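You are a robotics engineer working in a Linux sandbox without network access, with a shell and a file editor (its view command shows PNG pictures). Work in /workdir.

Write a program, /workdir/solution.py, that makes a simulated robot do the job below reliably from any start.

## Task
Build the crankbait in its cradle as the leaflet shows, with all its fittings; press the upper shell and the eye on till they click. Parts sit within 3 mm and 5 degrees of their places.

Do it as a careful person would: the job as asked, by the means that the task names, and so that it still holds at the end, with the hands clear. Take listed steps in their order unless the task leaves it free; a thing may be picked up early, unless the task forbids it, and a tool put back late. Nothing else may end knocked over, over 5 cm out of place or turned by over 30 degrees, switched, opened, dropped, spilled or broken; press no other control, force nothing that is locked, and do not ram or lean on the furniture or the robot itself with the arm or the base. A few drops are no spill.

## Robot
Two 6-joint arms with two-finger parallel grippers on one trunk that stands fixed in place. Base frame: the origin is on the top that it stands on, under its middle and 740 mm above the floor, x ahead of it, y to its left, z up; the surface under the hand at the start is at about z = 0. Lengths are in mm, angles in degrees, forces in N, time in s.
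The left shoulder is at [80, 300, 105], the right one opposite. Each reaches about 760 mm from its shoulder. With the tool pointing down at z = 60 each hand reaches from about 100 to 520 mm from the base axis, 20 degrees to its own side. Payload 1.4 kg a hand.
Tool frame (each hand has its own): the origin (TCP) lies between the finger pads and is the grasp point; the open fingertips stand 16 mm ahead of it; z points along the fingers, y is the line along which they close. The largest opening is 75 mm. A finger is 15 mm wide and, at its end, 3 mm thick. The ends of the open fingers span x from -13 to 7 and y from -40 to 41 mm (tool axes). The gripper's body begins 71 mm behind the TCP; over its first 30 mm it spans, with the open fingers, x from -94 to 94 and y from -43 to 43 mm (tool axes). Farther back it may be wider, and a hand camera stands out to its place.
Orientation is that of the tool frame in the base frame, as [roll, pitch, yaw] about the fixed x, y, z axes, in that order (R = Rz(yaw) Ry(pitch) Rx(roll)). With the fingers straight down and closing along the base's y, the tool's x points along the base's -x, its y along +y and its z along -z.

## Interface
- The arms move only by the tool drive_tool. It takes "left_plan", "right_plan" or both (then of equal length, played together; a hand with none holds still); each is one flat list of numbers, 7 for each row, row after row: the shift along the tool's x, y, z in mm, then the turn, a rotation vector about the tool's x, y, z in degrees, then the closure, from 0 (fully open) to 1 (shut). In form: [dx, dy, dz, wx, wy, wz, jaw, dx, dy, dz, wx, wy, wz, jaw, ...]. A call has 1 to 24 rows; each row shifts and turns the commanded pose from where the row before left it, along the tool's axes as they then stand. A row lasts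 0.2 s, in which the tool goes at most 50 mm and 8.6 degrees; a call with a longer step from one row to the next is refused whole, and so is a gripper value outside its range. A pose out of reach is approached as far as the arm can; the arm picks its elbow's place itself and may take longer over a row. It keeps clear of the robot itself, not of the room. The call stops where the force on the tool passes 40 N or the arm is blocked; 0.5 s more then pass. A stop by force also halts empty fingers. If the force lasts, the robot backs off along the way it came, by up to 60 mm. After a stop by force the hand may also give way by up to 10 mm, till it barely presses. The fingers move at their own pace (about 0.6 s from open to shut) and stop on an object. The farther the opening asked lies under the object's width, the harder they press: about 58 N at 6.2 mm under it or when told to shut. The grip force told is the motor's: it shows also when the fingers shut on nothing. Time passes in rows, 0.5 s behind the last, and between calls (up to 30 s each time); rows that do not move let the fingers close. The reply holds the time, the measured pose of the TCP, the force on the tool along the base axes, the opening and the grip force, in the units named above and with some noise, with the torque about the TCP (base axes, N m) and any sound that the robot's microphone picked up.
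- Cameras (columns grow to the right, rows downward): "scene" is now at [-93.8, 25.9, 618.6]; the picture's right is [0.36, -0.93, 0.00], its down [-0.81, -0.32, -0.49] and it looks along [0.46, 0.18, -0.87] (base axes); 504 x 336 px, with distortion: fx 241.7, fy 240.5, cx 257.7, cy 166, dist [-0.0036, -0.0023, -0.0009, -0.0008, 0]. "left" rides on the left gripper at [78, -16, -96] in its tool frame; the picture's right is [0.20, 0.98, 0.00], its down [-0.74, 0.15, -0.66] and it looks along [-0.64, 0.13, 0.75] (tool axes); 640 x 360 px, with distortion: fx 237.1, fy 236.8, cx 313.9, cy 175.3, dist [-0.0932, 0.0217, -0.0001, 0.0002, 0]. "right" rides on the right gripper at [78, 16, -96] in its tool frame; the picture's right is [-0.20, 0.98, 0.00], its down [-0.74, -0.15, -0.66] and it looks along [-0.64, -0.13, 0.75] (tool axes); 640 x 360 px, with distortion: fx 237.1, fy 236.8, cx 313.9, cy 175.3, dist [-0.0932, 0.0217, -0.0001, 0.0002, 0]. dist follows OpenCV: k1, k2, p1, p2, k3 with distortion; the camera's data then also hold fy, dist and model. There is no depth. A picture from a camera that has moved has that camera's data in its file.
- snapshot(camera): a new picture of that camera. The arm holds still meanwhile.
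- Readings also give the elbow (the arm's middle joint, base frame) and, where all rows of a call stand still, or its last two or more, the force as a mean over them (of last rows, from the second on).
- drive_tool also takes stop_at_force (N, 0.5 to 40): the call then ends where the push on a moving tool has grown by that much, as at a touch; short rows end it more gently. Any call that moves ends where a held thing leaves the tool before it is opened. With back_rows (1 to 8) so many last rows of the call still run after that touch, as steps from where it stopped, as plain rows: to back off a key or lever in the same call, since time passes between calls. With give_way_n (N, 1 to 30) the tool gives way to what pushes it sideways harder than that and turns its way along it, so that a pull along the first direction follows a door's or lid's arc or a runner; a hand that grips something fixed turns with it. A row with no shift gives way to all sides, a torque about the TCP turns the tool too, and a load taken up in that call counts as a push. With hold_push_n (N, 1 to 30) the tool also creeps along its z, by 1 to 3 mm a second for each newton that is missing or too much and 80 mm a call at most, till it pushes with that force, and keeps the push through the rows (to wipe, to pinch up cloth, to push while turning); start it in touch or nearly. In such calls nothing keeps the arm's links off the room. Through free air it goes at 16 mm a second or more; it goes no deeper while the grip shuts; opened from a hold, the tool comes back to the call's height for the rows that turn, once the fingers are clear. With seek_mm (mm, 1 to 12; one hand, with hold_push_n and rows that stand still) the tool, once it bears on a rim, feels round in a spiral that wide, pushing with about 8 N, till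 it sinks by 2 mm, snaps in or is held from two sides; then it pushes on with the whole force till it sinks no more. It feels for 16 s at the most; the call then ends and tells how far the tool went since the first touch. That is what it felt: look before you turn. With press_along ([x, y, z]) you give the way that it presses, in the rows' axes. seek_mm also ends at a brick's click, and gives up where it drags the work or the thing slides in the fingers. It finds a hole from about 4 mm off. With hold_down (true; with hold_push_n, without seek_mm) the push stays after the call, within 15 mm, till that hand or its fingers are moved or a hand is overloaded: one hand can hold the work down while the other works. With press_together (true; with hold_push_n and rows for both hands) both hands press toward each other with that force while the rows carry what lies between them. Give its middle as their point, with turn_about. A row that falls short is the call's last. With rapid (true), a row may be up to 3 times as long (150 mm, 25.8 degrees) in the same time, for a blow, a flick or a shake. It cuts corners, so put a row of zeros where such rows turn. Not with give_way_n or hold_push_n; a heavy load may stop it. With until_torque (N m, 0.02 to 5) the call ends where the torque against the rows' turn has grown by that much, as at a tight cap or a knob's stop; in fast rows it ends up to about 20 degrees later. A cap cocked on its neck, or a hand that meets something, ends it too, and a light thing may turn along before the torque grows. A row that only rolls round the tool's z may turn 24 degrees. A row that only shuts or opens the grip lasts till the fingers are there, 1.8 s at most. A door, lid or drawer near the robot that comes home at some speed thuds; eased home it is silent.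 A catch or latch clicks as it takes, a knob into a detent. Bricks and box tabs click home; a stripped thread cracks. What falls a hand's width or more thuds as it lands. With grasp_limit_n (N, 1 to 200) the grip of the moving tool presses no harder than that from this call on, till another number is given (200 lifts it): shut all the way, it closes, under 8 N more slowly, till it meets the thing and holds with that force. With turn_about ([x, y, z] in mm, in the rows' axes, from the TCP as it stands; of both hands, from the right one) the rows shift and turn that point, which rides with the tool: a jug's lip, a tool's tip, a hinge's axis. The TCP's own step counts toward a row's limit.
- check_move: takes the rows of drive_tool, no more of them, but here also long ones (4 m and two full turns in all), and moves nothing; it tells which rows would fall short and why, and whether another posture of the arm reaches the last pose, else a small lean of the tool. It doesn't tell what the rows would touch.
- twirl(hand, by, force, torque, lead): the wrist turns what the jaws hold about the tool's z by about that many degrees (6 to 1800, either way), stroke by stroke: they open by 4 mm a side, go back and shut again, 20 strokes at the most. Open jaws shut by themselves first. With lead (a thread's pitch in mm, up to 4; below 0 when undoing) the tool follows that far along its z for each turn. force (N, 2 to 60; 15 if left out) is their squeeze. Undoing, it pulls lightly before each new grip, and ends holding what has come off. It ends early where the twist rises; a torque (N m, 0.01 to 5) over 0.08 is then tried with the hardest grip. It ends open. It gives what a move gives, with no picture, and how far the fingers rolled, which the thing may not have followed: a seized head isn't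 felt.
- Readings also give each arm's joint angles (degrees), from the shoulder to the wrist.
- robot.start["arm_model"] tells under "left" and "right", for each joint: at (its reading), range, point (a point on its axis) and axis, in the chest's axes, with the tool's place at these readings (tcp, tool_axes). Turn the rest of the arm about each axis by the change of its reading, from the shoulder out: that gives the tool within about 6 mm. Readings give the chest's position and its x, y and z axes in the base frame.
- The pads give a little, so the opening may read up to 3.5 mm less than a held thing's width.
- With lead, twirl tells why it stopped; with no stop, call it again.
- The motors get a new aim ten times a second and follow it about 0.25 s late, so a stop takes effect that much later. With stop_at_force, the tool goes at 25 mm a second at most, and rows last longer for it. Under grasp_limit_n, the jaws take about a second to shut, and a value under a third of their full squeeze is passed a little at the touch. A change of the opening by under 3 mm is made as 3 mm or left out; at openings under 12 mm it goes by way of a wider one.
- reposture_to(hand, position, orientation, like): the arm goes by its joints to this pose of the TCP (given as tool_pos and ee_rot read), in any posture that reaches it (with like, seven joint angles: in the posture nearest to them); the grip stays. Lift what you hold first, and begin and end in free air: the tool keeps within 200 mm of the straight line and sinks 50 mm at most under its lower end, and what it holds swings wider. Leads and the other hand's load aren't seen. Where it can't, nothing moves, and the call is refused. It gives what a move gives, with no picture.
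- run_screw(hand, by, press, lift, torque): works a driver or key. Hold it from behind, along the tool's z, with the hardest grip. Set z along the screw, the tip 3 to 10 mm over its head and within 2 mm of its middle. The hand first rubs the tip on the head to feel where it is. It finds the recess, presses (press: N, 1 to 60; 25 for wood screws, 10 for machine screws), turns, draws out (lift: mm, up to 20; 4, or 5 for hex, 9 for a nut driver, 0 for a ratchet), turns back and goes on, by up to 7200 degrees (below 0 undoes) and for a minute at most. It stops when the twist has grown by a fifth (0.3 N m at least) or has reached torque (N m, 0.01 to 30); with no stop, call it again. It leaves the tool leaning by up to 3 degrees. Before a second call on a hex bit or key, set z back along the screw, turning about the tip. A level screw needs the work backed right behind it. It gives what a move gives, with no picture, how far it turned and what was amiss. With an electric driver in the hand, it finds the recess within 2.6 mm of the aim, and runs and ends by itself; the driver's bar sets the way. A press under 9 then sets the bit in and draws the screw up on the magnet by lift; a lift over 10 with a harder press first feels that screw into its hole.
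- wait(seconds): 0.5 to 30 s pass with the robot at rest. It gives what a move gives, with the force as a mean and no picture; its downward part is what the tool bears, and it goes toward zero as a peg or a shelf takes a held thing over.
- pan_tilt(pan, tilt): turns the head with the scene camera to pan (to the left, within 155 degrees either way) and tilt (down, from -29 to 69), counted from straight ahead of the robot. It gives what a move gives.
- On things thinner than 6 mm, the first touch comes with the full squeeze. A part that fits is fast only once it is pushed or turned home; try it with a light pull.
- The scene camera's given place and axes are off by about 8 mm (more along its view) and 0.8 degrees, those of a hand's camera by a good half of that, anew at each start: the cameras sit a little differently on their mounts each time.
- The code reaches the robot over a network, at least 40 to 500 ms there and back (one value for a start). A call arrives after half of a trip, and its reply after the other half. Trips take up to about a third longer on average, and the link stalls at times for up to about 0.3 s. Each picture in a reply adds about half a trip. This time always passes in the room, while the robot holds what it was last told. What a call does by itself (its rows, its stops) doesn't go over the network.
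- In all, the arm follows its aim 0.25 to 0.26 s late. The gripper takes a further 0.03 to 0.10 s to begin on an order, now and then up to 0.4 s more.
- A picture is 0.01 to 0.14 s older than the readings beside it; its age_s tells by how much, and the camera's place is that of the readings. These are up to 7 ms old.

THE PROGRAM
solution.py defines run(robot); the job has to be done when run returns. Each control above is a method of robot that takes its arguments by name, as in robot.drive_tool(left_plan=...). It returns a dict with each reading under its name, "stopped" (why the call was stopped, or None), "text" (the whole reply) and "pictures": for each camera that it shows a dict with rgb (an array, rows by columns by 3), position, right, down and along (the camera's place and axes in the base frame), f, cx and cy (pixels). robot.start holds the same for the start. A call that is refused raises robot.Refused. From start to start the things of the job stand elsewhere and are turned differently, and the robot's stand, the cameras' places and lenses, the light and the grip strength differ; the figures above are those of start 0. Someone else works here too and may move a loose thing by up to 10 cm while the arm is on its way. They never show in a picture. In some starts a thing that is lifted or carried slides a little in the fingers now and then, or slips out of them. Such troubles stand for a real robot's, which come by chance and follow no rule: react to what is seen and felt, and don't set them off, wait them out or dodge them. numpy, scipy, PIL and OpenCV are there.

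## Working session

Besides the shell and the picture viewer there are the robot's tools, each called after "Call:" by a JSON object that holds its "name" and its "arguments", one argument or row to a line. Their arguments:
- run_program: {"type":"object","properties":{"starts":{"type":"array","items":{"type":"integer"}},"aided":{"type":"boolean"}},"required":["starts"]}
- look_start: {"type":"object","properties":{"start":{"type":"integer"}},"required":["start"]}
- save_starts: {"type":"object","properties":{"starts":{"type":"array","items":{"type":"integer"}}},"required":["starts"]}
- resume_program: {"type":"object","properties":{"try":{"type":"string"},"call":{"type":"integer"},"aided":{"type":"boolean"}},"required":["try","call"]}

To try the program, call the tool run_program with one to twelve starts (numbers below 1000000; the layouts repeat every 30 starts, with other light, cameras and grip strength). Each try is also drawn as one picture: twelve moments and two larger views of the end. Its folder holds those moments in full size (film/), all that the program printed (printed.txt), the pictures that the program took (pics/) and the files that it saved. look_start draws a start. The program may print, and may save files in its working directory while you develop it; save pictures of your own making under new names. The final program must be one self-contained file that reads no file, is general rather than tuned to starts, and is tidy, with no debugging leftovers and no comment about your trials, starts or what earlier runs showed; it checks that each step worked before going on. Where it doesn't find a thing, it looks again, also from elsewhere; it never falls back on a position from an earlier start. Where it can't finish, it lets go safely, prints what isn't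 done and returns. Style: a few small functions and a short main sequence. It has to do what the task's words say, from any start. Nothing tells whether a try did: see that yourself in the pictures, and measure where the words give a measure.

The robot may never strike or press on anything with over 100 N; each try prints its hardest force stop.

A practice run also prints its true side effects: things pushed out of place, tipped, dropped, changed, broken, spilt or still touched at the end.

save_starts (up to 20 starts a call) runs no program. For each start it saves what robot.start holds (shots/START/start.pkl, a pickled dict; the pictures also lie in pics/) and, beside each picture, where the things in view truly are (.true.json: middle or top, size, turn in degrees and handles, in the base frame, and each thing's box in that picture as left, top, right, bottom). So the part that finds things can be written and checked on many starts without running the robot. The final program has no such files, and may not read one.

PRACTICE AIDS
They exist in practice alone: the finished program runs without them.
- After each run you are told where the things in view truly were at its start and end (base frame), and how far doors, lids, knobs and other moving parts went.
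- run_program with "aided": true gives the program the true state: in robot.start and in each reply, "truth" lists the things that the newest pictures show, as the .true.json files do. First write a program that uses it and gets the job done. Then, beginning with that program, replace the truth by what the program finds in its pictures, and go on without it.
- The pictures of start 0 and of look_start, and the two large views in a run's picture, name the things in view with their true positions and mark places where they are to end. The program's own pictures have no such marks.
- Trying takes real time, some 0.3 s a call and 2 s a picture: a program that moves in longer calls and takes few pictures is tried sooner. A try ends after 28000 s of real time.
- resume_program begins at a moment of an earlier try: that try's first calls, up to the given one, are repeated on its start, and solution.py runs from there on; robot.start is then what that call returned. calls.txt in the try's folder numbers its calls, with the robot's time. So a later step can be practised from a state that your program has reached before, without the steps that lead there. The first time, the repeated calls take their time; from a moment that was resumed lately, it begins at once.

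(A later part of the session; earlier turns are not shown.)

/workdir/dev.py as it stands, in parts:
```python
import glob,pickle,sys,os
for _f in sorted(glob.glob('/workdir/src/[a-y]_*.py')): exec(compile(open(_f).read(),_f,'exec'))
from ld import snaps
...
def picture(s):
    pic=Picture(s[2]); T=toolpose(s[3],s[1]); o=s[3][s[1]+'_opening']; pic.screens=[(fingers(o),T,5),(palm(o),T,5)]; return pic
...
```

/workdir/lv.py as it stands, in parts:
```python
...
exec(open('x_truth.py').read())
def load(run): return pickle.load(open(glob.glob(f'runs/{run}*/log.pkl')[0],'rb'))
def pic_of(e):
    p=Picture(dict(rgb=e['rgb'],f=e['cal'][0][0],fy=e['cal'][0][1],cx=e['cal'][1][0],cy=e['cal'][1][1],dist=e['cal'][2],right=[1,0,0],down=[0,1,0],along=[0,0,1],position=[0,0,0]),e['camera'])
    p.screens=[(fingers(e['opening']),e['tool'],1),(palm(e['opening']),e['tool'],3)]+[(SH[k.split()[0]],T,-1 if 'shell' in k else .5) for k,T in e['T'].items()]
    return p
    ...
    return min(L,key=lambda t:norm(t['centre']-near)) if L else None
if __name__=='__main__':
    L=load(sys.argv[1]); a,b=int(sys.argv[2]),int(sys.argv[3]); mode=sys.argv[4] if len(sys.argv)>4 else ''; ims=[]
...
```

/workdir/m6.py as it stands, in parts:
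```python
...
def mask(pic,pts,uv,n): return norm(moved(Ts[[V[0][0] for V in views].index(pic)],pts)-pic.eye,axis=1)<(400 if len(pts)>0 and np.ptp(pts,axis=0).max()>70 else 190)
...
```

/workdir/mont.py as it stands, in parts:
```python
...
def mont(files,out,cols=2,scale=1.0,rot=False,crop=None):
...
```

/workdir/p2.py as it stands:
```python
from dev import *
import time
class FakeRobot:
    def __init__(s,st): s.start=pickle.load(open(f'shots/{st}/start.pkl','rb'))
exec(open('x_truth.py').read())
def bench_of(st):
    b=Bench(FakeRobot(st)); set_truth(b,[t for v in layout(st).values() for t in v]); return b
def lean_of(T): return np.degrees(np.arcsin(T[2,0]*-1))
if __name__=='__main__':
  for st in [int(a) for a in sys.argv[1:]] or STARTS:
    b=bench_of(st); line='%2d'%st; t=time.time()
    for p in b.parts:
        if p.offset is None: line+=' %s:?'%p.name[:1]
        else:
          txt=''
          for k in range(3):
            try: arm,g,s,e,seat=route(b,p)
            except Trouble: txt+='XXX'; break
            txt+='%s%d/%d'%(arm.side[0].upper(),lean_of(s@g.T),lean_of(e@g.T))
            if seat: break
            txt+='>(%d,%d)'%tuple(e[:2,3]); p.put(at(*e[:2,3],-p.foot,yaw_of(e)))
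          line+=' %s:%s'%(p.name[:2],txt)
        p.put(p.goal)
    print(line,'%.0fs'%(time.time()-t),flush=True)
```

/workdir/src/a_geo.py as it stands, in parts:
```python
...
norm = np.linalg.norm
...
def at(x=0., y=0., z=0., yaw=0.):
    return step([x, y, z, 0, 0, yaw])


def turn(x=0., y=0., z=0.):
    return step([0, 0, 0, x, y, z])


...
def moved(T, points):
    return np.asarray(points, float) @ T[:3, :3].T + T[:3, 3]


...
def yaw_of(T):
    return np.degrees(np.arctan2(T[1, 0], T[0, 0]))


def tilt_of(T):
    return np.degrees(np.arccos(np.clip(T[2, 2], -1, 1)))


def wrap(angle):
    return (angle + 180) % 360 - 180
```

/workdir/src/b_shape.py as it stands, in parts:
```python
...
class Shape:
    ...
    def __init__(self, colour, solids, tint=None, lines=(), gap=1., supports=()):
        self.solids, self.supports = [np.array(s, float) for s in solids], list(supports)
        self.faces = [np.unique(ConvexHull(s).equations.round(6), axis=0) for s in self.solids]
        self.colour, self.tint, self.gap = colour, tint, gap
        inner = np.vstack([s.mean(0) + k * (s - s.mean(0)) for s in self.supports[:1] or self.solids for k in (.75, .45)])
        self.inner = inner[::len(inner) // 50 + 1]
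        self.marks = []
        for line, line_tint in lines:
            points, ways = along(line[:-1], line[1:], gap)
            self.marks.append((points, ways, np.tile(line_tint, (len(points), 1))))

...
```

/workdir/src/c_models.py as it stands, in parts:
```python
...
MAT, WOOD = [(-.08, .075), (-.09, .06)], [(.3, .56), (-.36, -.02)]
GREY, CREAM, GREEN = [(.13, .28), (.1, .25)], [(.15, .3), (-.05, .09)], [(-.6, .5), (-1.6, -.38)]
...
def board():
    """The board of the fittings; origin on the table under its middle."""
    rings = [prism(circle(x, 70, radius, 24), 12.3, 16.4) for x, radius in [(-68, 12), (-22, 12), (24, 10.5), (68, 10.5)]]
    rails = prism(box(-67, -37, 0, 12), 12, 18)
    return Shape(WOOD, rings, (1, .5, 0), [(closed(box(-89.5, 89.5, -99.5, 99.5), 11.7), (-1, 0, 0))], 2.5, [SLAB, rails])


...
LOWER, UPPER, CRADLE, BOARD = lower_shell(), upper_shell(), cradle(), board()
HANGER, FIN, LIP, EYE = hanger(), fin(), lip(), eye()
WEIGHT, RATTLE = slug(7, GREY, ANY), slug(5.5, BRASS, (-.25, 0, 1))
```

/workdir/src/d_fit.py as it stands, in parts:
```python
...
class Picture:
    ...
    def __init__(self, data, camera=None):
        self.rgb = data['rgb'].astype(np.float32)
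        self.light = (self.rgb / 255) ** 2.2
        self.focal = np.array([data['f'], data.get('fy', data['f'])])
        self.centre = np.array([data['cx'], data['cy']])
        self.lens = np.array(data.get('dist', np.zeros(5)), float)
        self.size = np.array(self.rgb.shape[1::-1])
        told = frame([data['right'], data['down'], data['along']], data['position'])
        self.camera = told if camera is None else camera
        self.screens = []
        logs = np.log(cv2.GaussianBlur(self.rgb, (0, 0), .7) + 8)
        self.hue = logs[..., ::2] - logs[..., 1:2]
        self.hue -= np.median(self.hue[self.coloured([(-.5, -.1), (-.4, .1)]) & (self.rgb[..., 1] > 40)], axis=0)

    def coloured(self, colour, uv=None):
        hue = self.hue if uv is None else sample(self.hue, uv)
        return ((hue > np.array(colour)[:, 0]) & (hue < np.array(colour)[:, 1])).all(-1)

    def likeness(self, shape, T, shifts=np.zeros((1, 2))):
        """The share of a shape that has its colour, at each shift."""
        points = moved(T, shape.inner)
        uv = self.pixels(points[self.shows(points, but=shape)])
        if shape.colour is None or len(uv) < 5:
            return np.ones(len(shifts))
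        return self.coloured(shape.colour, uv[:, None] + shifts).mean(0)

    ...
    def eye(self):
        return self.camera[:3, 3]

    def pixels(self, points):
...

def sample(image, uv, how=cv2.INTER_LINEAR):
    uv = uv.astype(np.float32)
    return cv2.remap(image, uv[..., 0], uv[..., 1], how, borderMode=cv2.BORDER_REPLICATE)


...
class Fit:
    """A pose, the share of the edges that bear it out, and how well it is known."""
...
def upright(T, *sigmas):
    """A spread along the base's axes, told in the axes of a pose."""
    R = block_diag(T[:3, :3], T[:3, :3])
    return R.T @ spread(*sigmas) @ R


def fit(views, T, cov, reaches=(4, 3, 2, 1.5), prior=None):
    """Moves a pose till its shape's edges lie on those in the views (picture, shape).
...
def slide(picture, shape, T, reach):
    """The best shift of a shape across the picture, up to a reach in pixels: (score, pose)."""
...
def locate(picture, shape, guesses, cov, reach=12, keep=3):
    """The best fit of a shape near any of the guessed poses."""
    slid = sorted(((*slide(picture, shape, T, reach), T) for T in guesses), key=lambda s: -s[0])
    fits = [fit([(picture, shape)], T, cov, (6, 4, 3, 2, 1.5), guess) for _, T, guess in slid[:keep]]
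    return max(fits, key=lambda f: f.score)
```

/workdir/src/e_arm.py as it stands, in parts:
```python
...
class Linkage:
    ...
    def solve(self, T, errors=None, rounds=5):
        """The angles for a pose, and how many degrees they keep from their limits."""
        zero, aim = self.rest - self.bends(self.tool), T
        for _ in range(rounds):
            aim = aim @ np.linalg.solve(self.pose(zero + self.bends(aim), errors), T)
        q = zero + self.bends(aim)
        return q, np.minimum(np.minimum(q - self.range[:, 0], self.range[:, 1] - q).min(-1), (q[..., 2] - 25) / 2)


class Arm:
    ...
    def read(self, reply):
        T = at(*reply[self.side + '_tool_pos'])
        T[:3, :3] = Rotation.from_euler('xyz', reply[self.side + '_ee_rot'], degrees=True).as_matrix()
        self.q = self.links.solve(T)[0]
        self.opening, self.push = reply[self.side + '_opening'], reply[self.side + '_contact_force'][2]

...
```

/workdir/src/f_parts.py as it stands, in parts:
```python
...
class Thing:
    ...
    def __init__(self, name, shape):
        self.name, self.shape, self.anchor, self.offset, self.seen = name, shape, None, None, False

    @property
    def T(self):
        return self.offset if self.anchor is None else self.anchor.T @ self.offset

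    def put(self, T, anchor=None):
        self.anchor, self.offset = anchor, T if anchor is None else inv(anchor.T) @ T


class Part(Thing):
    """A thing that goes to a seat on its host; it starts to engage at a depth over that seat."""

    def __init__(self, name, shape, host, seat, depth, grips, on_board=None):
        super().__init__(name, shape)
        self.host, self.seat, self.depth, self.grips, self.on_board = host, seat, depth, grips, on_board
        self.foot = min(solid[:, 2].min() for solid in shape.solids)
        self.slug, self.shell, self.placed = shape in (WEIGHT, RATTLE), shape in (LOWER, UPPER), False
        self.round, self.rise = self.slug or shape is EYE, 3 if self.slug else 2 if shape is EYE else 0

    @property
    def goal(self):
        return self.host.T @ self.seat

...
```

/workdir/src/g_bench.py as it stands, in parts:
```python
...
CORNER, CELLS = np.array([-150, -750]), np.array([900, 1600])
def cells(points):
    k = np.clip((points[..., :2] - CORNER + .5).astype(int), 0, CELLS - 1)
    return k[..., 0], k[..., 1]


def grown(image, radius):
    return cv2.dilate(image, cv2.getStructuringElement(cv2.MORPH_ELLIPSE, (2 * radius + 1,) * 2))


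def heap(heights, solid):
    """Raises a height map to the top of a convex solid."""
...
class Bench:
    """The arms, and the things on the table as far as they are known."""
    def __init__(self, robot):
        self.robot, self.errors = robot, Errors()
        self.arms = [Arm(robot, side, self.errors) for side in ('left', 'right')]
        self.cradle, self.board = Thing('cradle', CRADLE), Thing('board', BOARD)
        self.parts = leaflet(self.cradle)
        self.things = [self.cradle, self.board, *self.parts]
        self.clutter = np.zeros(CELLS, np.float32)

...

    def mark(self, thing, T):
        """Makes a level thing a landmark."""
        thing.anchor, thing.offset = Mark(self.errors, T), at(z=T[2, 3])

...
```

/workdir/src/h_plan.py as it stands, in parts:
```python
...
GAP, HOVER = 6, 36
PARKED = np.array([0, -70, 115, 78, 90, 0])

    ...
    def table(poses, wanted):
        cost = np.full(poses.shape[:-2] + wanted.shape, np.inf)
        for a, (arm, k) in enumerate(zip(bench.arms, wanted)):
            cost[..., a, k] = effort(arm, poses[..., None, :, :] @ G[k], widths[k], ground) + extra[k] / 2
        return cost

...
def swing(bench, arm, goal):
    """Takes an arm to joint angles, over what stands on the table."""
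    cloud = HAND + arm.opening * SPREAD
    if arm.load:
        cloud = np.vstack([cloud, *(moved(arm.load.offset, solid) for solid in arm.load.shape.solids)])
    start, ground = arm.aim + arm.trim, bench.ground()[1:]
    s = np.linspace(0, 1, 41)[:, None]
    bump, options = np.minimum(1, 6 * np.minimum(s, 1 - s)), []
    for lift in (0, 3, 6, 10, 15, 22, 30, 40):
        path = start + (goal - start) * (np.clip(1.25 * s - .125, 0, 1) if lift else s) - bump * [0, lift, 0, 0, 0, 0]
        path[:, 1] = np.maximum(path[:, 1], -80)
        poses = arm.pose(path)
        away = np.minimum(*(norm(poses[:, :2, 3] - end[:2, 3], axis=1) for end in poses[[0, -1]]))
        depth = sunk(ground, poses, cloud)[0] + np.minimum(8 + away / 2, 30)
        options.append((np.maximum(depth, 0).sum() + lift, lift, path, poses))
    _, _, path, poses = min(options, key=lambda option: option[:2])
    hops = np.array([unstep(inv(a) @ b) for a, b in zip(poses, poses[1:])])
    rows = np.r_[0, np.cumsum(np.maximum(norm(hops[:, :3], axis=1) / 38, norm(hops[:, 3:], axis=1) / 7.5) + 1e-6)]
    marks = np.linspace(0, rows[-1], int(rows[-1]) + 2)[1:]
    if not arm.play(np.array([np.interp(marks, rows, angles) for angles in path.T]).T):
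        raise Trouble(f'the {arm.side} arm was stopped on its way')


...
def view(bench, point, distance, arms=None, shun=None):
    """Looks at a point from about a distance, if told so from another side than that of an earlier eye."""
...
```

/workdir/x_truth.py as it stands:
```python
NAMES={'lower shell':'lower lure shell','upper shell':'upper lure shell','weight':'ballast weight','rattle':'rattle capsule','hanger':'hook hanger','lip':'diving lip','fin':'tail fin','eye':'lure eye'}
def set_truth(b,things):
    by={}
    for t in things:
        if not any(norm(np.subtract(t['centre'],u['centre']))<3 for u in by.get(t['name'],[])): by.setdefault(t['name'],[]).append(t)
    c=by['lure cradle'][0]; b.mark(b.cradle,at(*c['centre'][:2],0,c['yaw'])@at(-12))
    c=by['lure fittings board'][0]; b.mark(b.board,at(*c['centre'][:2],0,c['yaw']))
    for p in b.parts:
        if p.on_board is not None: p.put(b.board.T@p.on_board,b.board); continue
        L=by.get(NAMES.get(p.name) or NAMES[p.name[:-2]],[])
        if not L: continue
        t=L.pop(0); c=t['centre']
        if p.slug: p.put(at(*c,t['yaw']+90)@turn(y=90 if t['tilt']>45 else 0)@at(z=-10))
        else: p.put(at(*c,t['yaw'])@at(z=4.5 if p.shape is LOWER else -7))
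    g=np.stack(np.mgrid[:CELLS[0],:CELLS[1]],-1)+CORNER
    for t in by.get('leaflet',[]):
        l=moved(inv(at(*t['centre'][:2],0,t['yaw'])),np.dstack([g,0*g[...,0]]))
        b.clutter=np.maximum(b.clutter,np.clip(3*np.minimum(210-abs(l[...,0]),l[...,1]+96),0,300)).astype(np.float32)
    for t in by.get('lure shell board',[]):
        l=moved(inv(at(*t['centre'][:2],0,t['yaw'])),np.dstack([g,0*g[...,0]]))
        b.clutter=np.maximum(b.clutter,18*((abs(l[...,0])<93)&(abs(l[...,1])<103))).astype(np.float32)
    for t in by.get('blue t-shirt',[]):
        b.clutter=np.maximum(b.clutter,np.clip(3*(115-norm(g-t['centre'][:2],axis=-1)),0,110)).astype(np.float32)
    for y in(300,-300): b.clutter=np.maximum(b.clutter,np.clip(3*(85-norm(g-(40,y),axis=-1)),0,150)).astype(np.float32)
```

```bash
cd /workdir && python3 - <<'EOF'
def sub(f,a,b):
    s=open(f).read(); assert a in s,(f,a); open(f,'w').write(s.replace(a,b))
sub('src/h_plan.py','PARKED = np.array([0, -70, 115, 78, 90, 0])','PARKED = np.array([-20, -45, 115, 80, 90, 0])')
sub('src/e_arm.py','''        return q, np.minimum(np.minimum(q - self.range[:, 0], self.range[:, 1] - q).min(-1), (q[..., 2] - 25) / 2)
''','''        return q, self.room(q, aim)

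    def room(self, q, T):
        """How many degrees a posture keeps from the limits, a stretched elbow and the wrist over the base."""
        out = norm(((T @ self.wrist)[..., :3] - self.points[0])[..., :2], axis=-1)
        ends = np.minimum(q - self.range[:, 0], self.range[:, 1] - q).min(-1)
        return np.minimum(ends, np.minimum((q[..., 2] - 25) / 2, (out - 45) / 4))
''')
sub('src/e_arm.py','"""The angles for a pose, and how many degrees they keep from their limits."""','"""The angles for a pose, and the room that they have."""')
sub('src/h_plan.py','''        path[:, 1] = np.maximum(path[:, 1], -80)
''','''        path[:, 1] = np.maximum(path[:, 1], min(-50, start[1], goal[1]))
''')
sub('src/h_plan.py','''        options.append((np.maximum(depth, 0).sum() + lift, lift, path, poses))''','''        cramp = np.maximum(-arm.links.room(path, poses), 0).sum()
        options.append((np.maximum(depth, 0).sum() + 100 * cramp + lift, lift, path, poses))''')
EOF
cat > src/i_find.py <<'EOF'


# ---------------------------------------------------------------- finding the things

GRID = np.stack(np.mgrid[-150:750:2, -750:850:2], -1)
SURVEY = [(0, 330, 130), (0, 210, 300), (0, 220, 520), (0, 440, 500), (0, 440, 280),
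          (1, 330, 40), (1, 190, -110), (1, 450, -70), (1, 440, -330), (1, 270, -390)]


def from_above(picture, z):
    """The hues that a picture shows on a level, over the grid; NaN where it shows none."""
    hue = picture.hue.copy()
    for shape, T, _ in picture.screens[:2]:
        for solid in shape.solids:
            rim = cv2.convexHull(picture.pixels(moved(T, solid)).astype(np.int32))
            cv2.fillConvexPoly(hue, rim, (np.nan, np.nan))
    hue[[0, -1]] = hue[:, [0, -1]] = np.nan
    return sample(hue, picture.pixels(np.dstack([GRID, np.full(GRID.shape[:2], z)])))


def stencil(shape, T):
    """A filter that answers to a shape's outline from above, with something else around it."""
    solids = [moved(T, solid - shape.middle)[:, :2] / 2 for solid in shape.solids + shape.supports]
    half = int(abs(np.vstack(solids)).max()) + 8
    inside = np.zeros((2 * half + 1,) * 2, np.float32)
    for solid in solids:
        cv2.fillConvexPoly(inside, cv2.convexHull((solid[:, ::-1] + half + .5).astype(np.int32)), 1)
    around = grown(inside, 7) - grown(inside, 2)
    return inside / inside.sum() - around / around.sum()


def clues(thing, picture, allowed):
    """Where a picture shows a patch of a thing's colour and size: (strength, picture, point, yaw)."""
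    if picture.above is None:
        picture.above = from_above(picture, 12)
    x, y, w, h = cv2.boundingRect(np.isfinite(picture.above[..., 0]).astype(np.uint8))
    window = np.s_[y:y + h, x:x + w]
    patch = within(picture.above[window], thing.shape.colour).astype(np.float32)
    yaws = [0] if thing.round else range(0, 180, 15)
    answers = np.array([cv2.filter2D(patch, -1, stencil(thing.shape, turn(z=yaw)), borderType=cv2.BORDER_CONSTANT)
                        for yaw in yaws]) * allowed[window]
    best = answers.max(0)
    peaks = np.argwhere((best > .15) & (best == cv2.dilate(best, np.ones((15, 15)))))
    found = [(best[i, j], picture, np.r_[GRID[window][i, j], 12], yaws[answers[:, i, j].argmax()]) for i, j in peaks]
    return found
EOF
python3 - <<'EOF'
def sub(f,a,b):
    s=open(f).read(); assert a in s,(f,a); open(f,'w').write(s.replace(a,b))
import os; os.chdir('/workdir')
sub('src/d_fit.py','''        self.screens = []
''','''        self.screens, self.above = [], None
''')
sub('src/d_fit.py','''np.median(self.hue[self.coloured([(-.5, -.1), (-.4, .1)]) & (self.rgb[..., 1] > 40)], axis=0)

    def coloured(self, colour, uv=None):
        hue = self.hue if uv is None else sample(self.hue, uv)
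        return ((hue > np.array(colour)[:, 0]) & (hue < np.array(colour)[:, 1])).all(-1)
''','''np.median(self.hue[within(self.hue, [(-.5, -.1), (-.4, .1)]) & (self.rgb[..., 1] > 40)], axis=0)
''')
sub('src/d_fit.py','self.coloured(shape.colour, uv[:, None] + shifts).mean(0)','within(sample(self.hue, uv[:, None] + shifts), shape.colour).mean(0)')
sub('src/d_fit.py','''def sample(image''','''def within(hue, colour):
    return ((hue > np.array(colour)[:, 0]) & (hue < np.array(colour)[:, 1])).all(-1)


def sample(image''')
sub('src/b_shape.py','''        self.marks = []
''','''        corners = np.vstack(self.solids + self.supports)
        self.middle, self.marks = (corners.min(0) + corners.max(0)) / 2, []
''')
EOF
cat > f1.py <<'EOF'
from lv import *
import time
RUNS=sorted(glob.glob('runs/015_*'),key=lambda s:int(s.split('start')[1]))
def survey_of(run):
    L=pickle.load(open(run+'/log.pkl','rb')); E=[e for e in L if e['kind']=='look']; P=[pic_of(e) for e in E]; T={}
    for e in E:
        for t in e['truth']:
            if not any(norm(np.subtract(t['centre'],u['centre']))<5 for u in T.get(t['name'],[])): T.setdefault(t['name'],[]).append(t)
    return E,P,T
if __name__=='__main__':
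  ims=[]
  for run in [RUNS[int(a)] for a in sys.argv[1:]]:
    E,P,T=survey_of(run); t=time.time()
    A=np.array([from_above(p,0) for p in P]); print(time.time()-t)
    seen=np.isfinite(A[...,0]).sum(0); im=np.zeros((*seen.shape,3))
    im[...,1]=within(A,MAT).sum(0)/np.maximum(seen,1); im[...,2]=within(A,WOOD).sum(0)/np.maximum(seen,1); im[...,0]=within(A,GREY).sum(0)/np.maximum(seen,1)
    ims.append((255*im[::-1,::-1]**.6).astype(np.uint8).copy())
  mont(ims,'v/a.png',2)
EOF
python3 f1.py 0 3 5 8 10 11
```

```text
1.6855521202087402
1.3594980239868164
1.3197643756866455
1.2865514755249023
1.2812745571136475
1.4238882064819336
```

View /workdir/v/a.png

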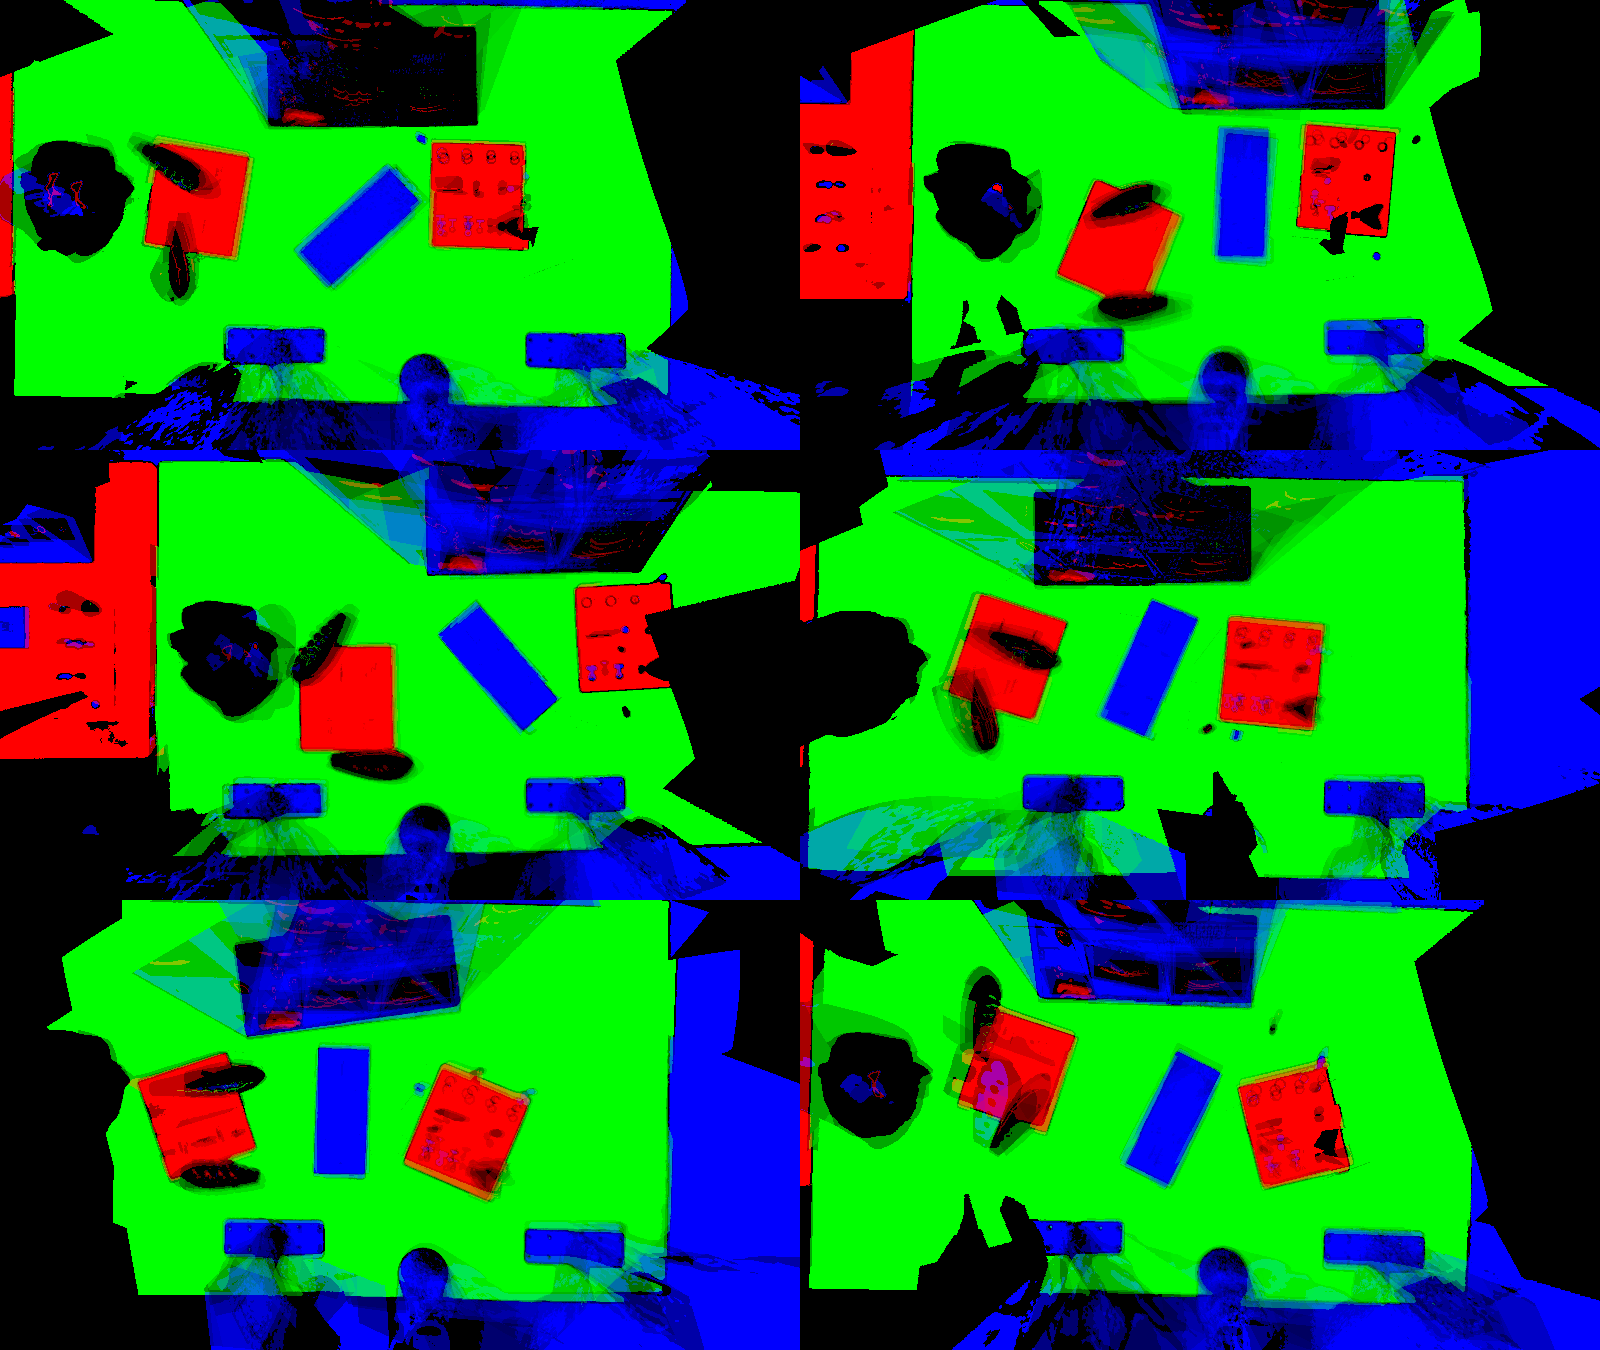

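```bash
cd /workdir && cat > src/i_find.py <<'EOF'


# ---------------------------------------------------------------- finding the things

GRID = np.stack(np.mgrid[-150:750:2, -750:850:2], -1)
WORK = ((GRID > (110, -560)) & (GRID < (570, 620))).all(-1)


def from_above(picture):
    """The hues that a picture shows at the boards' height, over the grid; NaN where it shows none."""
    if picture.above is None:
        hue, points = picture.hue.copy(), np.dstack([GRID, np.full(WORK.shape, 12)])
        for shape, T, _ in picture.screens[:2]:
            for solid in shape.solids:
                cv2.fillConvexPoly(hue, cv2.convexHull(picture.pixels(moved(T, solid)).astype(np.int32)), (np.nan,) * 2)
        hue[[0, -1]] = hue[:, [0, -1]] = np.nan
        picture.above = sample(hue, picture.pixels(points))
        picture.above[norm(points - picture.eye, axis=2) > 560] = np.nan
    return picture.above


def depth_in(mask):
    return 2 * cv2.distanceTransform(mask.astype(np.uint8), cv2.DIST_L2, 5)


def chart(bench, pictures):
    """Maps the clutter: all that is neither mat nor known rises steeply, and a wall may stand where the mat ends."""
    hues = np.array([from_above(picture) for picture in pictures]).reshape(-1, *GRID.shape)
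    mat, wood = within(hues, MAT).any(0), within(hues, WOOD).any(0)
    known = grown(bench.solid()[::2, ::2], 6) > 0
    heights = np.minimum(3 * depth_in(~(mat | wood | known)), 300)
    unseen = np.isnan(hues[..., 0]).all(0)
    heights[unseen] = np.minimum(heights, np.maximum(70, 2 * (GRID[..., 0] - 420)))[unseen]
    bench.boards = grown(depth_in(wood & ~mat), 1) > 3
    end = GRID[0, mat.sum(0) > 60, 1].min(initial=-450)
    heights = np.maximum(heights, 10 * (end + 105 - GRID[..., 1]))
    heights = np.maximum(heights, 18 * (bench.boards & (bench.solid([bench.board])[::2, ::2] < 0)))
    bench.clutter = heights.astype(np.float32).repeat(2, 0).repeat(2, 1)


def survey(bench, zone):
    """Looks at every spot of a zone from above, and gives the pictures as they come."""
    unseen = zone.copy()
    for arm in sorted(bench.arms, key=lambda arm: arm.parked):
        while (gaps := depth_in(unseen) * (GRID[..., 1] * arm.links.points[0, 1] > -5000)).max() > 14:
            point = GRID[np.unravel_index(gaps.argmax(), gaps.shape)]
            picture = view(bench, np.r_[point, 0], 300, [arm])
            sharp = np.isfinite(from_above(picture)[..., 0]) & (norm(GRID - picture.eye[:2], axis=2) < 270)
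            unseen &= ~sharp & (norm(GRID - point, axis=2) > 40)
            yield picture


def stencil(shape, yaw):
    """A filter that answers to a shape's outline from above, with something else around it."""
    solids = [moved(turn(z=yaw), solid - shape.middle)[:, 1::-1] / 2 for solid in shape.solids + shape.supports]
    half = int(abs(np.vstack(solids)).max()) + 8
    inside = np.zeros((2 * half + 1,) * 2, np.float32)
    for solid in solids:
        cv2.fillConvexPoly(inside, cv2.convexHull((solid + half + .5).astype(np.int32)), 1)
    around = grown(inside, 7) - grown(inside, 3)
    return inside / inside.sum() - around / around.sum()


def clues(thing, picture, allowed):
    """Where a picture shows a patch of a thing's colour and size: strength, picture, point, yaw."""
    x, y, w, h = cv2.boundingRect(np.isfinite(from_above(picture)[..., 0]).astype(np.uint8))
    window, yaws = np.s_[y:y + h + 1, x:x + w + 1], [0] if thing.round else range(0, 180, 15)
    patch = within(from_above(picture)[window], thing.shape.colour).astype(np.float32)
    answers = np.array([cv2.filter2D(patch, -1, stencil(thing.shape, yaw), borderType=cv2.BORDER_CONSTANT)
                        for yaw in yaws])
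    best = cv2.GaussianBlur(answers.max(0), (0, 0), 1)
    peaks = np.argwhere((best > .12) & (best == cv2.dilate(best, np.ones((11, 11)))) & allowed[window])
    return [(best[i, j] * 300 / norm(point - picture.eye), picture, point, yaws[answers[:, i, j].argmax()])
            for i, j in peaks for point in [np.r_[GRID[window][i, j], 12]]]


def stances(thing, yaw):
    """The ways in which a thing may lie at about a yaw."""
    if thing.round:
        return [at(), *(turn(z=yaw) @ turn(y=90) for yaw in range(0, 180, 30))]
    tilts = [(0, 0), (14, 0), (-14, 0), (0, 7), (0, -7)] if thing.shell else [(0, 0), (90, 0)][:1 + (thing.shape is LIP)]
    return [turn(z=yaw + quarter + off) @ turn(*tilt) for quarter in range(0, 360, 90 if thing.shape is BOARD else 180)
            for off in (-6, 0, 6) for tilt in tilts]


def lying(thing, stance, floor, eye, point):
    """A thing's pose when it lies in a stance on the floor, behind a point as seen from an eye."""
    T = stance @ at(*-thing.shape.middle)
    rise = -moved(T, thing.shape.corners)[:, 2].min()
    for z in np.arange(26., -1, -2):
        middle = eye + (point - eye) * (z + rise - eye[2]) / (point[2] - eye[2])
        if floor[cells(middle)] > z - 1.5:
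            break
    return at(*middle) @ T


def spot(bench, thing, pictures, tries=4):
    """The best fit of a thing in any of the pictures, away from the other things."""
    others = [other for other in bench.parts if other is not thing and other.known and not other.shell]
    allowed = (GRID[..., 0] > 90) & (grown(bench.solid(others)[::2, ::2], 3) < 0)
    if isinstance(thing, Part):
        allowed &= bench.clutter[::2, ::2] < (150 if thing.shell else 60)
    floor = bench.floor(thing) if isinstance(thing, Part) else np.zeros(CELLS)
    fits = [Fit(None)]
    for _, picture, point, yaw in sorted((clue for picture in pictures for clue in clues(thing, picture, allowed)),
                                         key=lambda clue: -clue[0])[:tries]:
        guesses = [lying(thing, stance, floor, picture.eye, point) for stance in stances(thing, yaw)]
        sigmas = (8, 8, 1.5, 3, 3, 12) if thing.small else (15, 15, 10, 8, 8, 8)
        fits.append(locate(picture, thing.shape, guesses, sigmas, 8 if thing.small else 16))
    return max(fits, key=lambda found: found.score)
EOF
python3 - <<'EOF'
def sub(f,a,b):
    s=open(f).read(); assert a in s,(f,a); open(f,'w').write(s.replace(a,b))
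import os; os.chdir('/workdir')
sub('src/b_shape.py','''        corners = np.vstack(self.solids + self.supports)
        self.middle, self.marks = (corners.min(0) + corners.max(0)) / 2, []
''','''        self.corners = np.vstack(self.solids + self.supports)
        self.middle, self.marks = (self.corners.min(0) + self.corners.max(0)) / 2, []
''')
sub('src/d_fit.py','''    """The best fit of a shape near any of the guessed poses."""
    slid = sorted(((*slide(picture, shape, T, reach), T) for T in guesses), key=lambda s: -s[0])
    fits = [fit([(picture, shape)], T, cov, (6, 4, 3, 2, 1.5), guess) for _, T, guess in slid[:keep]]
''','''    """The best fit of a shape near any of the guessed poses, with a spread in its own axes or sigmas in the base's."""
    slid = sorted(((*slide(picture, shape, T, reach), T) for T in guesses), key=lambda s: -s[0])
    fits = [fit([(picture, shape)], T, cov if np.ndim(cov) == 2 else upright(guess, *cov), (6, 4, 3, 2, 1.5), guess)
            for _, T, guess in slid[:keep]]
''')
sub('src/f_parts.py','''        self.name, self.shape, self.anchor, self.offset, self.seen = name, shape, None, None, False

''','''        self.name, self.shape, self.anchor, self.offset, self.seen = name, shape, None, None, False
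        self.slug, self.shell = shape in (WEIGHT, RATTLE), shape in (LOWER, UPPER)
        self.round, self.small = self.slug or shape is EYE, np.ptp(shape.corners[:, 0]) < 100

    @property
    def known(self):
        return self.offset is not None

    @property
    def middle(self):
        return moved(self.T, self.shape.middle)

''')
sub('src/f_parts.py','''        self.foot = min(solid[:, 2].min() for solid in shape.solids)
        self.slug, self.shell, self.placed = shape in (WEIGHT, RATTLE), shape in (LOWER, UPPER), False
        self.round, self.rise = self.slug or shape is EYE, 3 if self.slug else 2 if shape is EYE else 0
''','''        self.foot, self.placed = shape.corners[:, 2].min(), False
        self.rise = 3 if self.slug else 2 if shape is EYE else 0
''')
s=open('src/g_bench.py').read()
a=s.index('        self.clutter = np.zeros'); b=s.index('    def mark(')
s=s[:a]+'''        self.clutter, self.boards = None, None

    def known(self):
        return [thing for thing in self.things if thing.known]

    def solid(self, things=None, but=None):
        """A height map of these things, or of all that are known to lie on the table."""
        heights = np.full(CELLS, -1, np.float32)
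        for thing in self.things if things is None else things:
            if thing.known and thing is not but and thing.anchor not in self.arms:
                for solid in thing.shape.solids + thing.shape.supports:
                    heap(heights, moved(thing.T, solid))
        return heights

    def ground(self, but=None):
        """Two height maps: what a hand must not touch, and what it had better keep off."""
        heights = self.solid(but=but)
        return grown(heights, 1), np.maximum(grown(heights, 5) + 3, self.clutter)

    def floor(self, part):
        """A height map of what a part may lie on."""
        heights = self.solid([self.cradle, self.board, self.parts[0]], part)
        return np.maximum(heights, 12 * self.boards.repeat(2, 0).repeat(2, 1))

'''+s[b:]
open('src/g_bench.py','w').write(s)
EOF
cat > f2.py <<'EOF'
from f1 import *
from p2 import FakeRobot
ims=[]
for run in [RUNS[int(a)] for a in sys.argv[1:]] or RUNS:
    st=int(run.split('start')[1]); E,P,T=survey_of(run); b=Bench(FakeRobot(st)); t0=time.time(); line='%2d'%st
    for p in P: p.screens=p.screens[:2]
    chart(b,P)
    def rep(th,f,name):
        global line
        if f.T is None: line+=' %s:NONE'%th.name[:2]; return
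        th.put(f.T); L=T.get(name,[]); t=min(L,key=lambda t:norm(t['centre']-th.middle)); d=norm((t['centre']-th.middle)[:2]); dz=(th.middle-t['centre'])[2]
        a=(wrap(2*(tilt_of(f.T)-t['tilt']))/2) if th.slug else wrap(yaw_of(f.T)-t['yaw'])
        line+=' %s:%.2f/%d,%d,%d%s'%(th.name[:2],f.score,d,dz,a,'!!' if d>12 or abs(a)>12 else '')
        if d>12: print(st,th.name,th.middle,[t['centre'] for t in L])
    rep(b.cradle,spot(b,b.cradle,P),'lure cradle'); rep(b.board,spot(b,b.board,P,8),'lure fittings board')
    for p in b.parts:
        if p.on_board is not None: p.put(b.board.T@p.on_board)
    chart(b,P)
    for p in b.parts:
        if p.on_board is None: rep(p,spot(b,p,P,6),NAMES.get(p.name) or NAMES[p.name[:-2]])
    chart(b,P); print(line,'%.0fs'%(time.time()-t0),flush=True)
    ims.append(np.dstack([np.clip(x,0,255) for x in(b.clutter*6,b.clutter,b.solid()*8)]).astype(np.uint8)[::-2,::-2].copy())
mont(ims[:4],'v/a.png',2)
EOF
python3 f2.py
```

```text
0 weight 1 [342.31  20.82  19.97] [[384.0, -183.0, 22.0], [474.0, 10.0, 7.0]]
0 weight 2 [257.4  242.78  19.83] [[384.0, -183.0, 22.0], [474.0, 10.0, 7.0]]
0 rattle 2 [ 333.05 -194.36   17.62] [[368.0, -96.0, 22.0], [345.0, -185.0, 22.0]]
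0 upper shell [423.   538.05 -13.52] [[409.0, 503.0, 23.0]]
 0 cr:0.98/6,0,-1 bo:0.99/9,-2,0 lo:1.00/10,-1,-1 we:0.51/132,12,-83!! we:0.55/317,12,-87!! ra:1.00/9,0,1 ra:0.93/15,-4,89!! up:0.92/37,-36,-4!! 53s
1 weight 2 [ 97.88 259.16   6.97] [[360.0, -420.0, 10.0], [404.0, -393.0, 10.0]]
 1 cr:0.97/2,0,0 bo:0.98/0,-1,0 lo:0.98/7,0,0 we:0.76/1,0,2 we:0.71/720,-3,88!! ra:1.00/1,0,1 ra:0.96/1,0,1 up:0.89/5,-4,0 50s
2 weight 1 [282.23  76.85  17.13] [[376.0, -116.0, 22.0], [349.0, -130.0, 22.0]]
2 weight 2 [233.21 101.75  19.98] [[376.0, -116.0, 22.0], [349.0, -130.0, 22.0]]
2 rattle 1 [386.73 695.81  10.12] [[468.0, -188.0, 10.0], [417.0, 14.0, 10.0]]
2 rattle 2 [517.5  416.04  10.53] [[468.0, -188.0, 10.0], [417.0, 14.0, 10.0]]
 2 cr:0.97/6,0,-2 bo:0.99/3,-2,0 lo:0.99/10,0,0 we:0.39/214,-4,89!! we:0.37/259,-2,3!! ra:0.58/682,0,0!! ra:0.54/414,0,3!! up:0.94/11,-2,0 38s
3 board [ 387.34 -241.98    8.9 ] [[374.0, -250.0, 11.0]]
3 weight 1 [343.76 436.91   6.85] [[231.0, -311.0, 10.0], [354.0, -202.0, 22.0]]
3 weight 2 [244.65 -69.86  18.  ] [[231.0, -311.0, 10.0], [354.0, -202.0, 22.0]]
3 rattle 1 [ 454.89 -243.6    22.54] [[450.0, -390.0, 10.0], [441.0, -253.0, 22.0]]
3 rattle 2 [315.1  275.88  10.26] [[450.0, -390.0, 10.0], [441.0, -253.0, 22.0]]
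 3 cr:0.97/8,0,1 bo:0.98/15,-2,1!! lo:0.97/0,-1,0 we:0.56/638,-15,-89!! we:0.37/171,-3,84!! ra:0.85/16,0,5!! ra:0.72/543,-11,2!! up:0.88/1,-8,0 39s
5 weight 1 [526.89 298.31   8.11] [[310.0, 13.0, 10.0], [471.0, 8.0, 10.0]]
5 weight 2 [570.83 292.99  10.  ] [[310.0, 13.0, 10.0], [471.0, 8.0, 10.0]]
 5 cr:0.84/2,0,0 bo:0.98/2,-1,0 lo:0.99/8,0,0 we:0.51/295,-1,80!! we:0.42/301,0,1!! ra:1.00/2,0,0 ra:0.95/2,0,0 up:0.93/6,-2,0 33s
6 weight 1 [365.72 410.94   6.58] [[386.0, -399.0, 22.0], [484.0, -468.0, 10.0]]
6 weight 2 [340.75 370.96   7.15] [[386.0, -399.0, 22.0], [484.0, -468.0, 10.0]]
6 rattle 2 [303.71 237.3    5.91] [[351.0, -392.0, 22.0], [229.0, -402.0, 10.0]]
6 upper shell [352.74 212.54  13.59] [[367.0, 210.0, 19.0]]
 6 cr:0.96/3,0,1 bo:1.00/5,-2,1 lo:0.99/11,-1,0 we:0.64/810,-15,87!! we:0.61/771,-14,86!! ra:0.86/4,0,1 ra:0.44/631,-16,89!! up:0.88/14,-5,0!! 34s
8 board [331.81 -81.82   9.06] [[346.0, -83.0, 11.0]]
8 lower shell [150.91 493.34  16.1 ] [[163.0, 494.0, 16.0]]
8 weight 1 [ 327.55 -179.82    9.66] [[383.0, -67.0, 22.0], [343.0, -182.0, 10.0]]
8 weight 2 [618.28 318.25   9.81] [[383.0, -67.0, 22.0], [343.0, -182.0, 10.0]]
8 rattle 2 [305.19 475.09  17.52] [[466.0, -41.0, 10.0], [230.0, -77.0, 5.0]]
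8 upper shell [347.19 418.52  19.56] [[360.0, 422.0, 21.0]]
 8 cr:0.99/11,0,0 bo:0.98/14,-1,0!! lo:1.00/12,0,0!! we:0.70/15,0,0!! we:0.51/451,-12,3!! ra:0.91/10,0,-2 ra:0.78/540,7,-89!! up:0.94/13,-1,0!! 31s
11 board [395.17 465.4    5.15] [[339.0, -112.0, 11.0]]
11 weight 2 [598.91 292.47   9.63] [[333.0, -12.0, 10.0], [228.0, -67.0, 7.0]]
11 rattle 2 [532.84 441.57   5.77] [[378.0, -71.0, 22.0], [483.0, -97.0, 10.0]]
11 cr:0.98/2,0,0 bo:0.84/580,-5,7!! lo:1.00/5,1,0 we:0.76/4,0,4 we:0.68/404,0,11!! ra:0.94/7,-10,4 ra:0.51/535,-16,89!! up:0.97/6,0,0 23s
14 weight 1 [432.37 143.48  16.98] [[182.0, -24.0, 7.0], [340.0, -155.0, 22.0]]
14 cr:0.98/7,0,0 bo:1.00/1,-2,0 lo:0.99/1,-1,0 we:0.66/301,9,1!! we:0.62/4,0,-2 ra:1.00/2,0,0 ra:0.99/3,1,0 up:0.93/7,-1,0 75s
17 board [286.91 131.02   8.31] [[380.0, -441.0, 11.0]]
17 weight 1 [328.1  364.83   7.15] [[479.0, -434.0, 22.0], [419.0, -428.0, 22.0]]
17 weight 2 [ 252.89 -181.04   17.11] [[479.0, -434.0, 22.0], [419.0, -428.0, 22.0]]
17 rattle 1 [375.31 167.34  21.79] [[455.0, -290.0, 10.0], [239.0, -380.0, 10.0]]
17 rattle 2 [389.07 134.53   5.43] [[455.0, -290.0, 10.0], [239.0, -380.0, 10.0]]
17 upper shell [380.16 119.19  16.15] [[394.0, 127.0, 19.0]]
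17 cr:0.98/2,0,1 bo:0.81/579,-2,12!! lo:1.00/1,0,1 we:0.73/798,-14,89!! we:0.65/297,-4,-89!! ra:0.54/464,11,11!! ra:0.70/429,-4,-89!! up:0.89/15,-2,0!! 66s
21 cradle [328.88 167.12  10.58] [[315.0, 169.0, 11.0]]
21 lower shell [201.71 407.39  18.7 ] [[189.0, 408.0, 17.0]]
21 weight 2 [213.39 208.44  15.62] [[352.0, -189.0, 10.0], [361.0, 18.0, 7.0]]
21 rattle 2 [407.87 357.44   5.3 ] [[279.0, -1.0, 22.0], [390.0, -92.0, 10.0]]
21 upper shell [382.85 395.1   15.79] [[371.0, 402.0, 22.0]]
21 cr:0.97/14,0,0!! bo:1.00/10,-2,179!! lo:0.97/12,1,-1!! we:0.66/8,1,0 we:0.49/240,8,10!! ra:1.00/5,0,2 ra:0.55/380,-16,-89!! up:0.93/13,-6,0!! 62s
28 lower shell [310.12 417.92  22.4 ] [[294.0, 426.0, 23.0]]
28 weight 2 [ 420.47 -194.51   19.94] [[427.0, -181.0, 7.0], [265.0, -104.0, 22.0]]
28 rattle 2 [482.19 -95.91  10.31] [[256.0, -66.0, 22.0], [485.0, -84.0, 10.0]]
28 upper shell [517.88 474.86  15.12] [[490.0, 484.0, 19.0]]
28 cr:0.98/8,0,-1 bo:1.00/6,-2,-2 lo:1.00/18,0,0!! we:0.75/4,0,2 we:0.71/15,12,-3!! ra:1.00/4,0,1 ra:0.99/12,0,1!! up:0.95/29,-3,-1!! 59s
```

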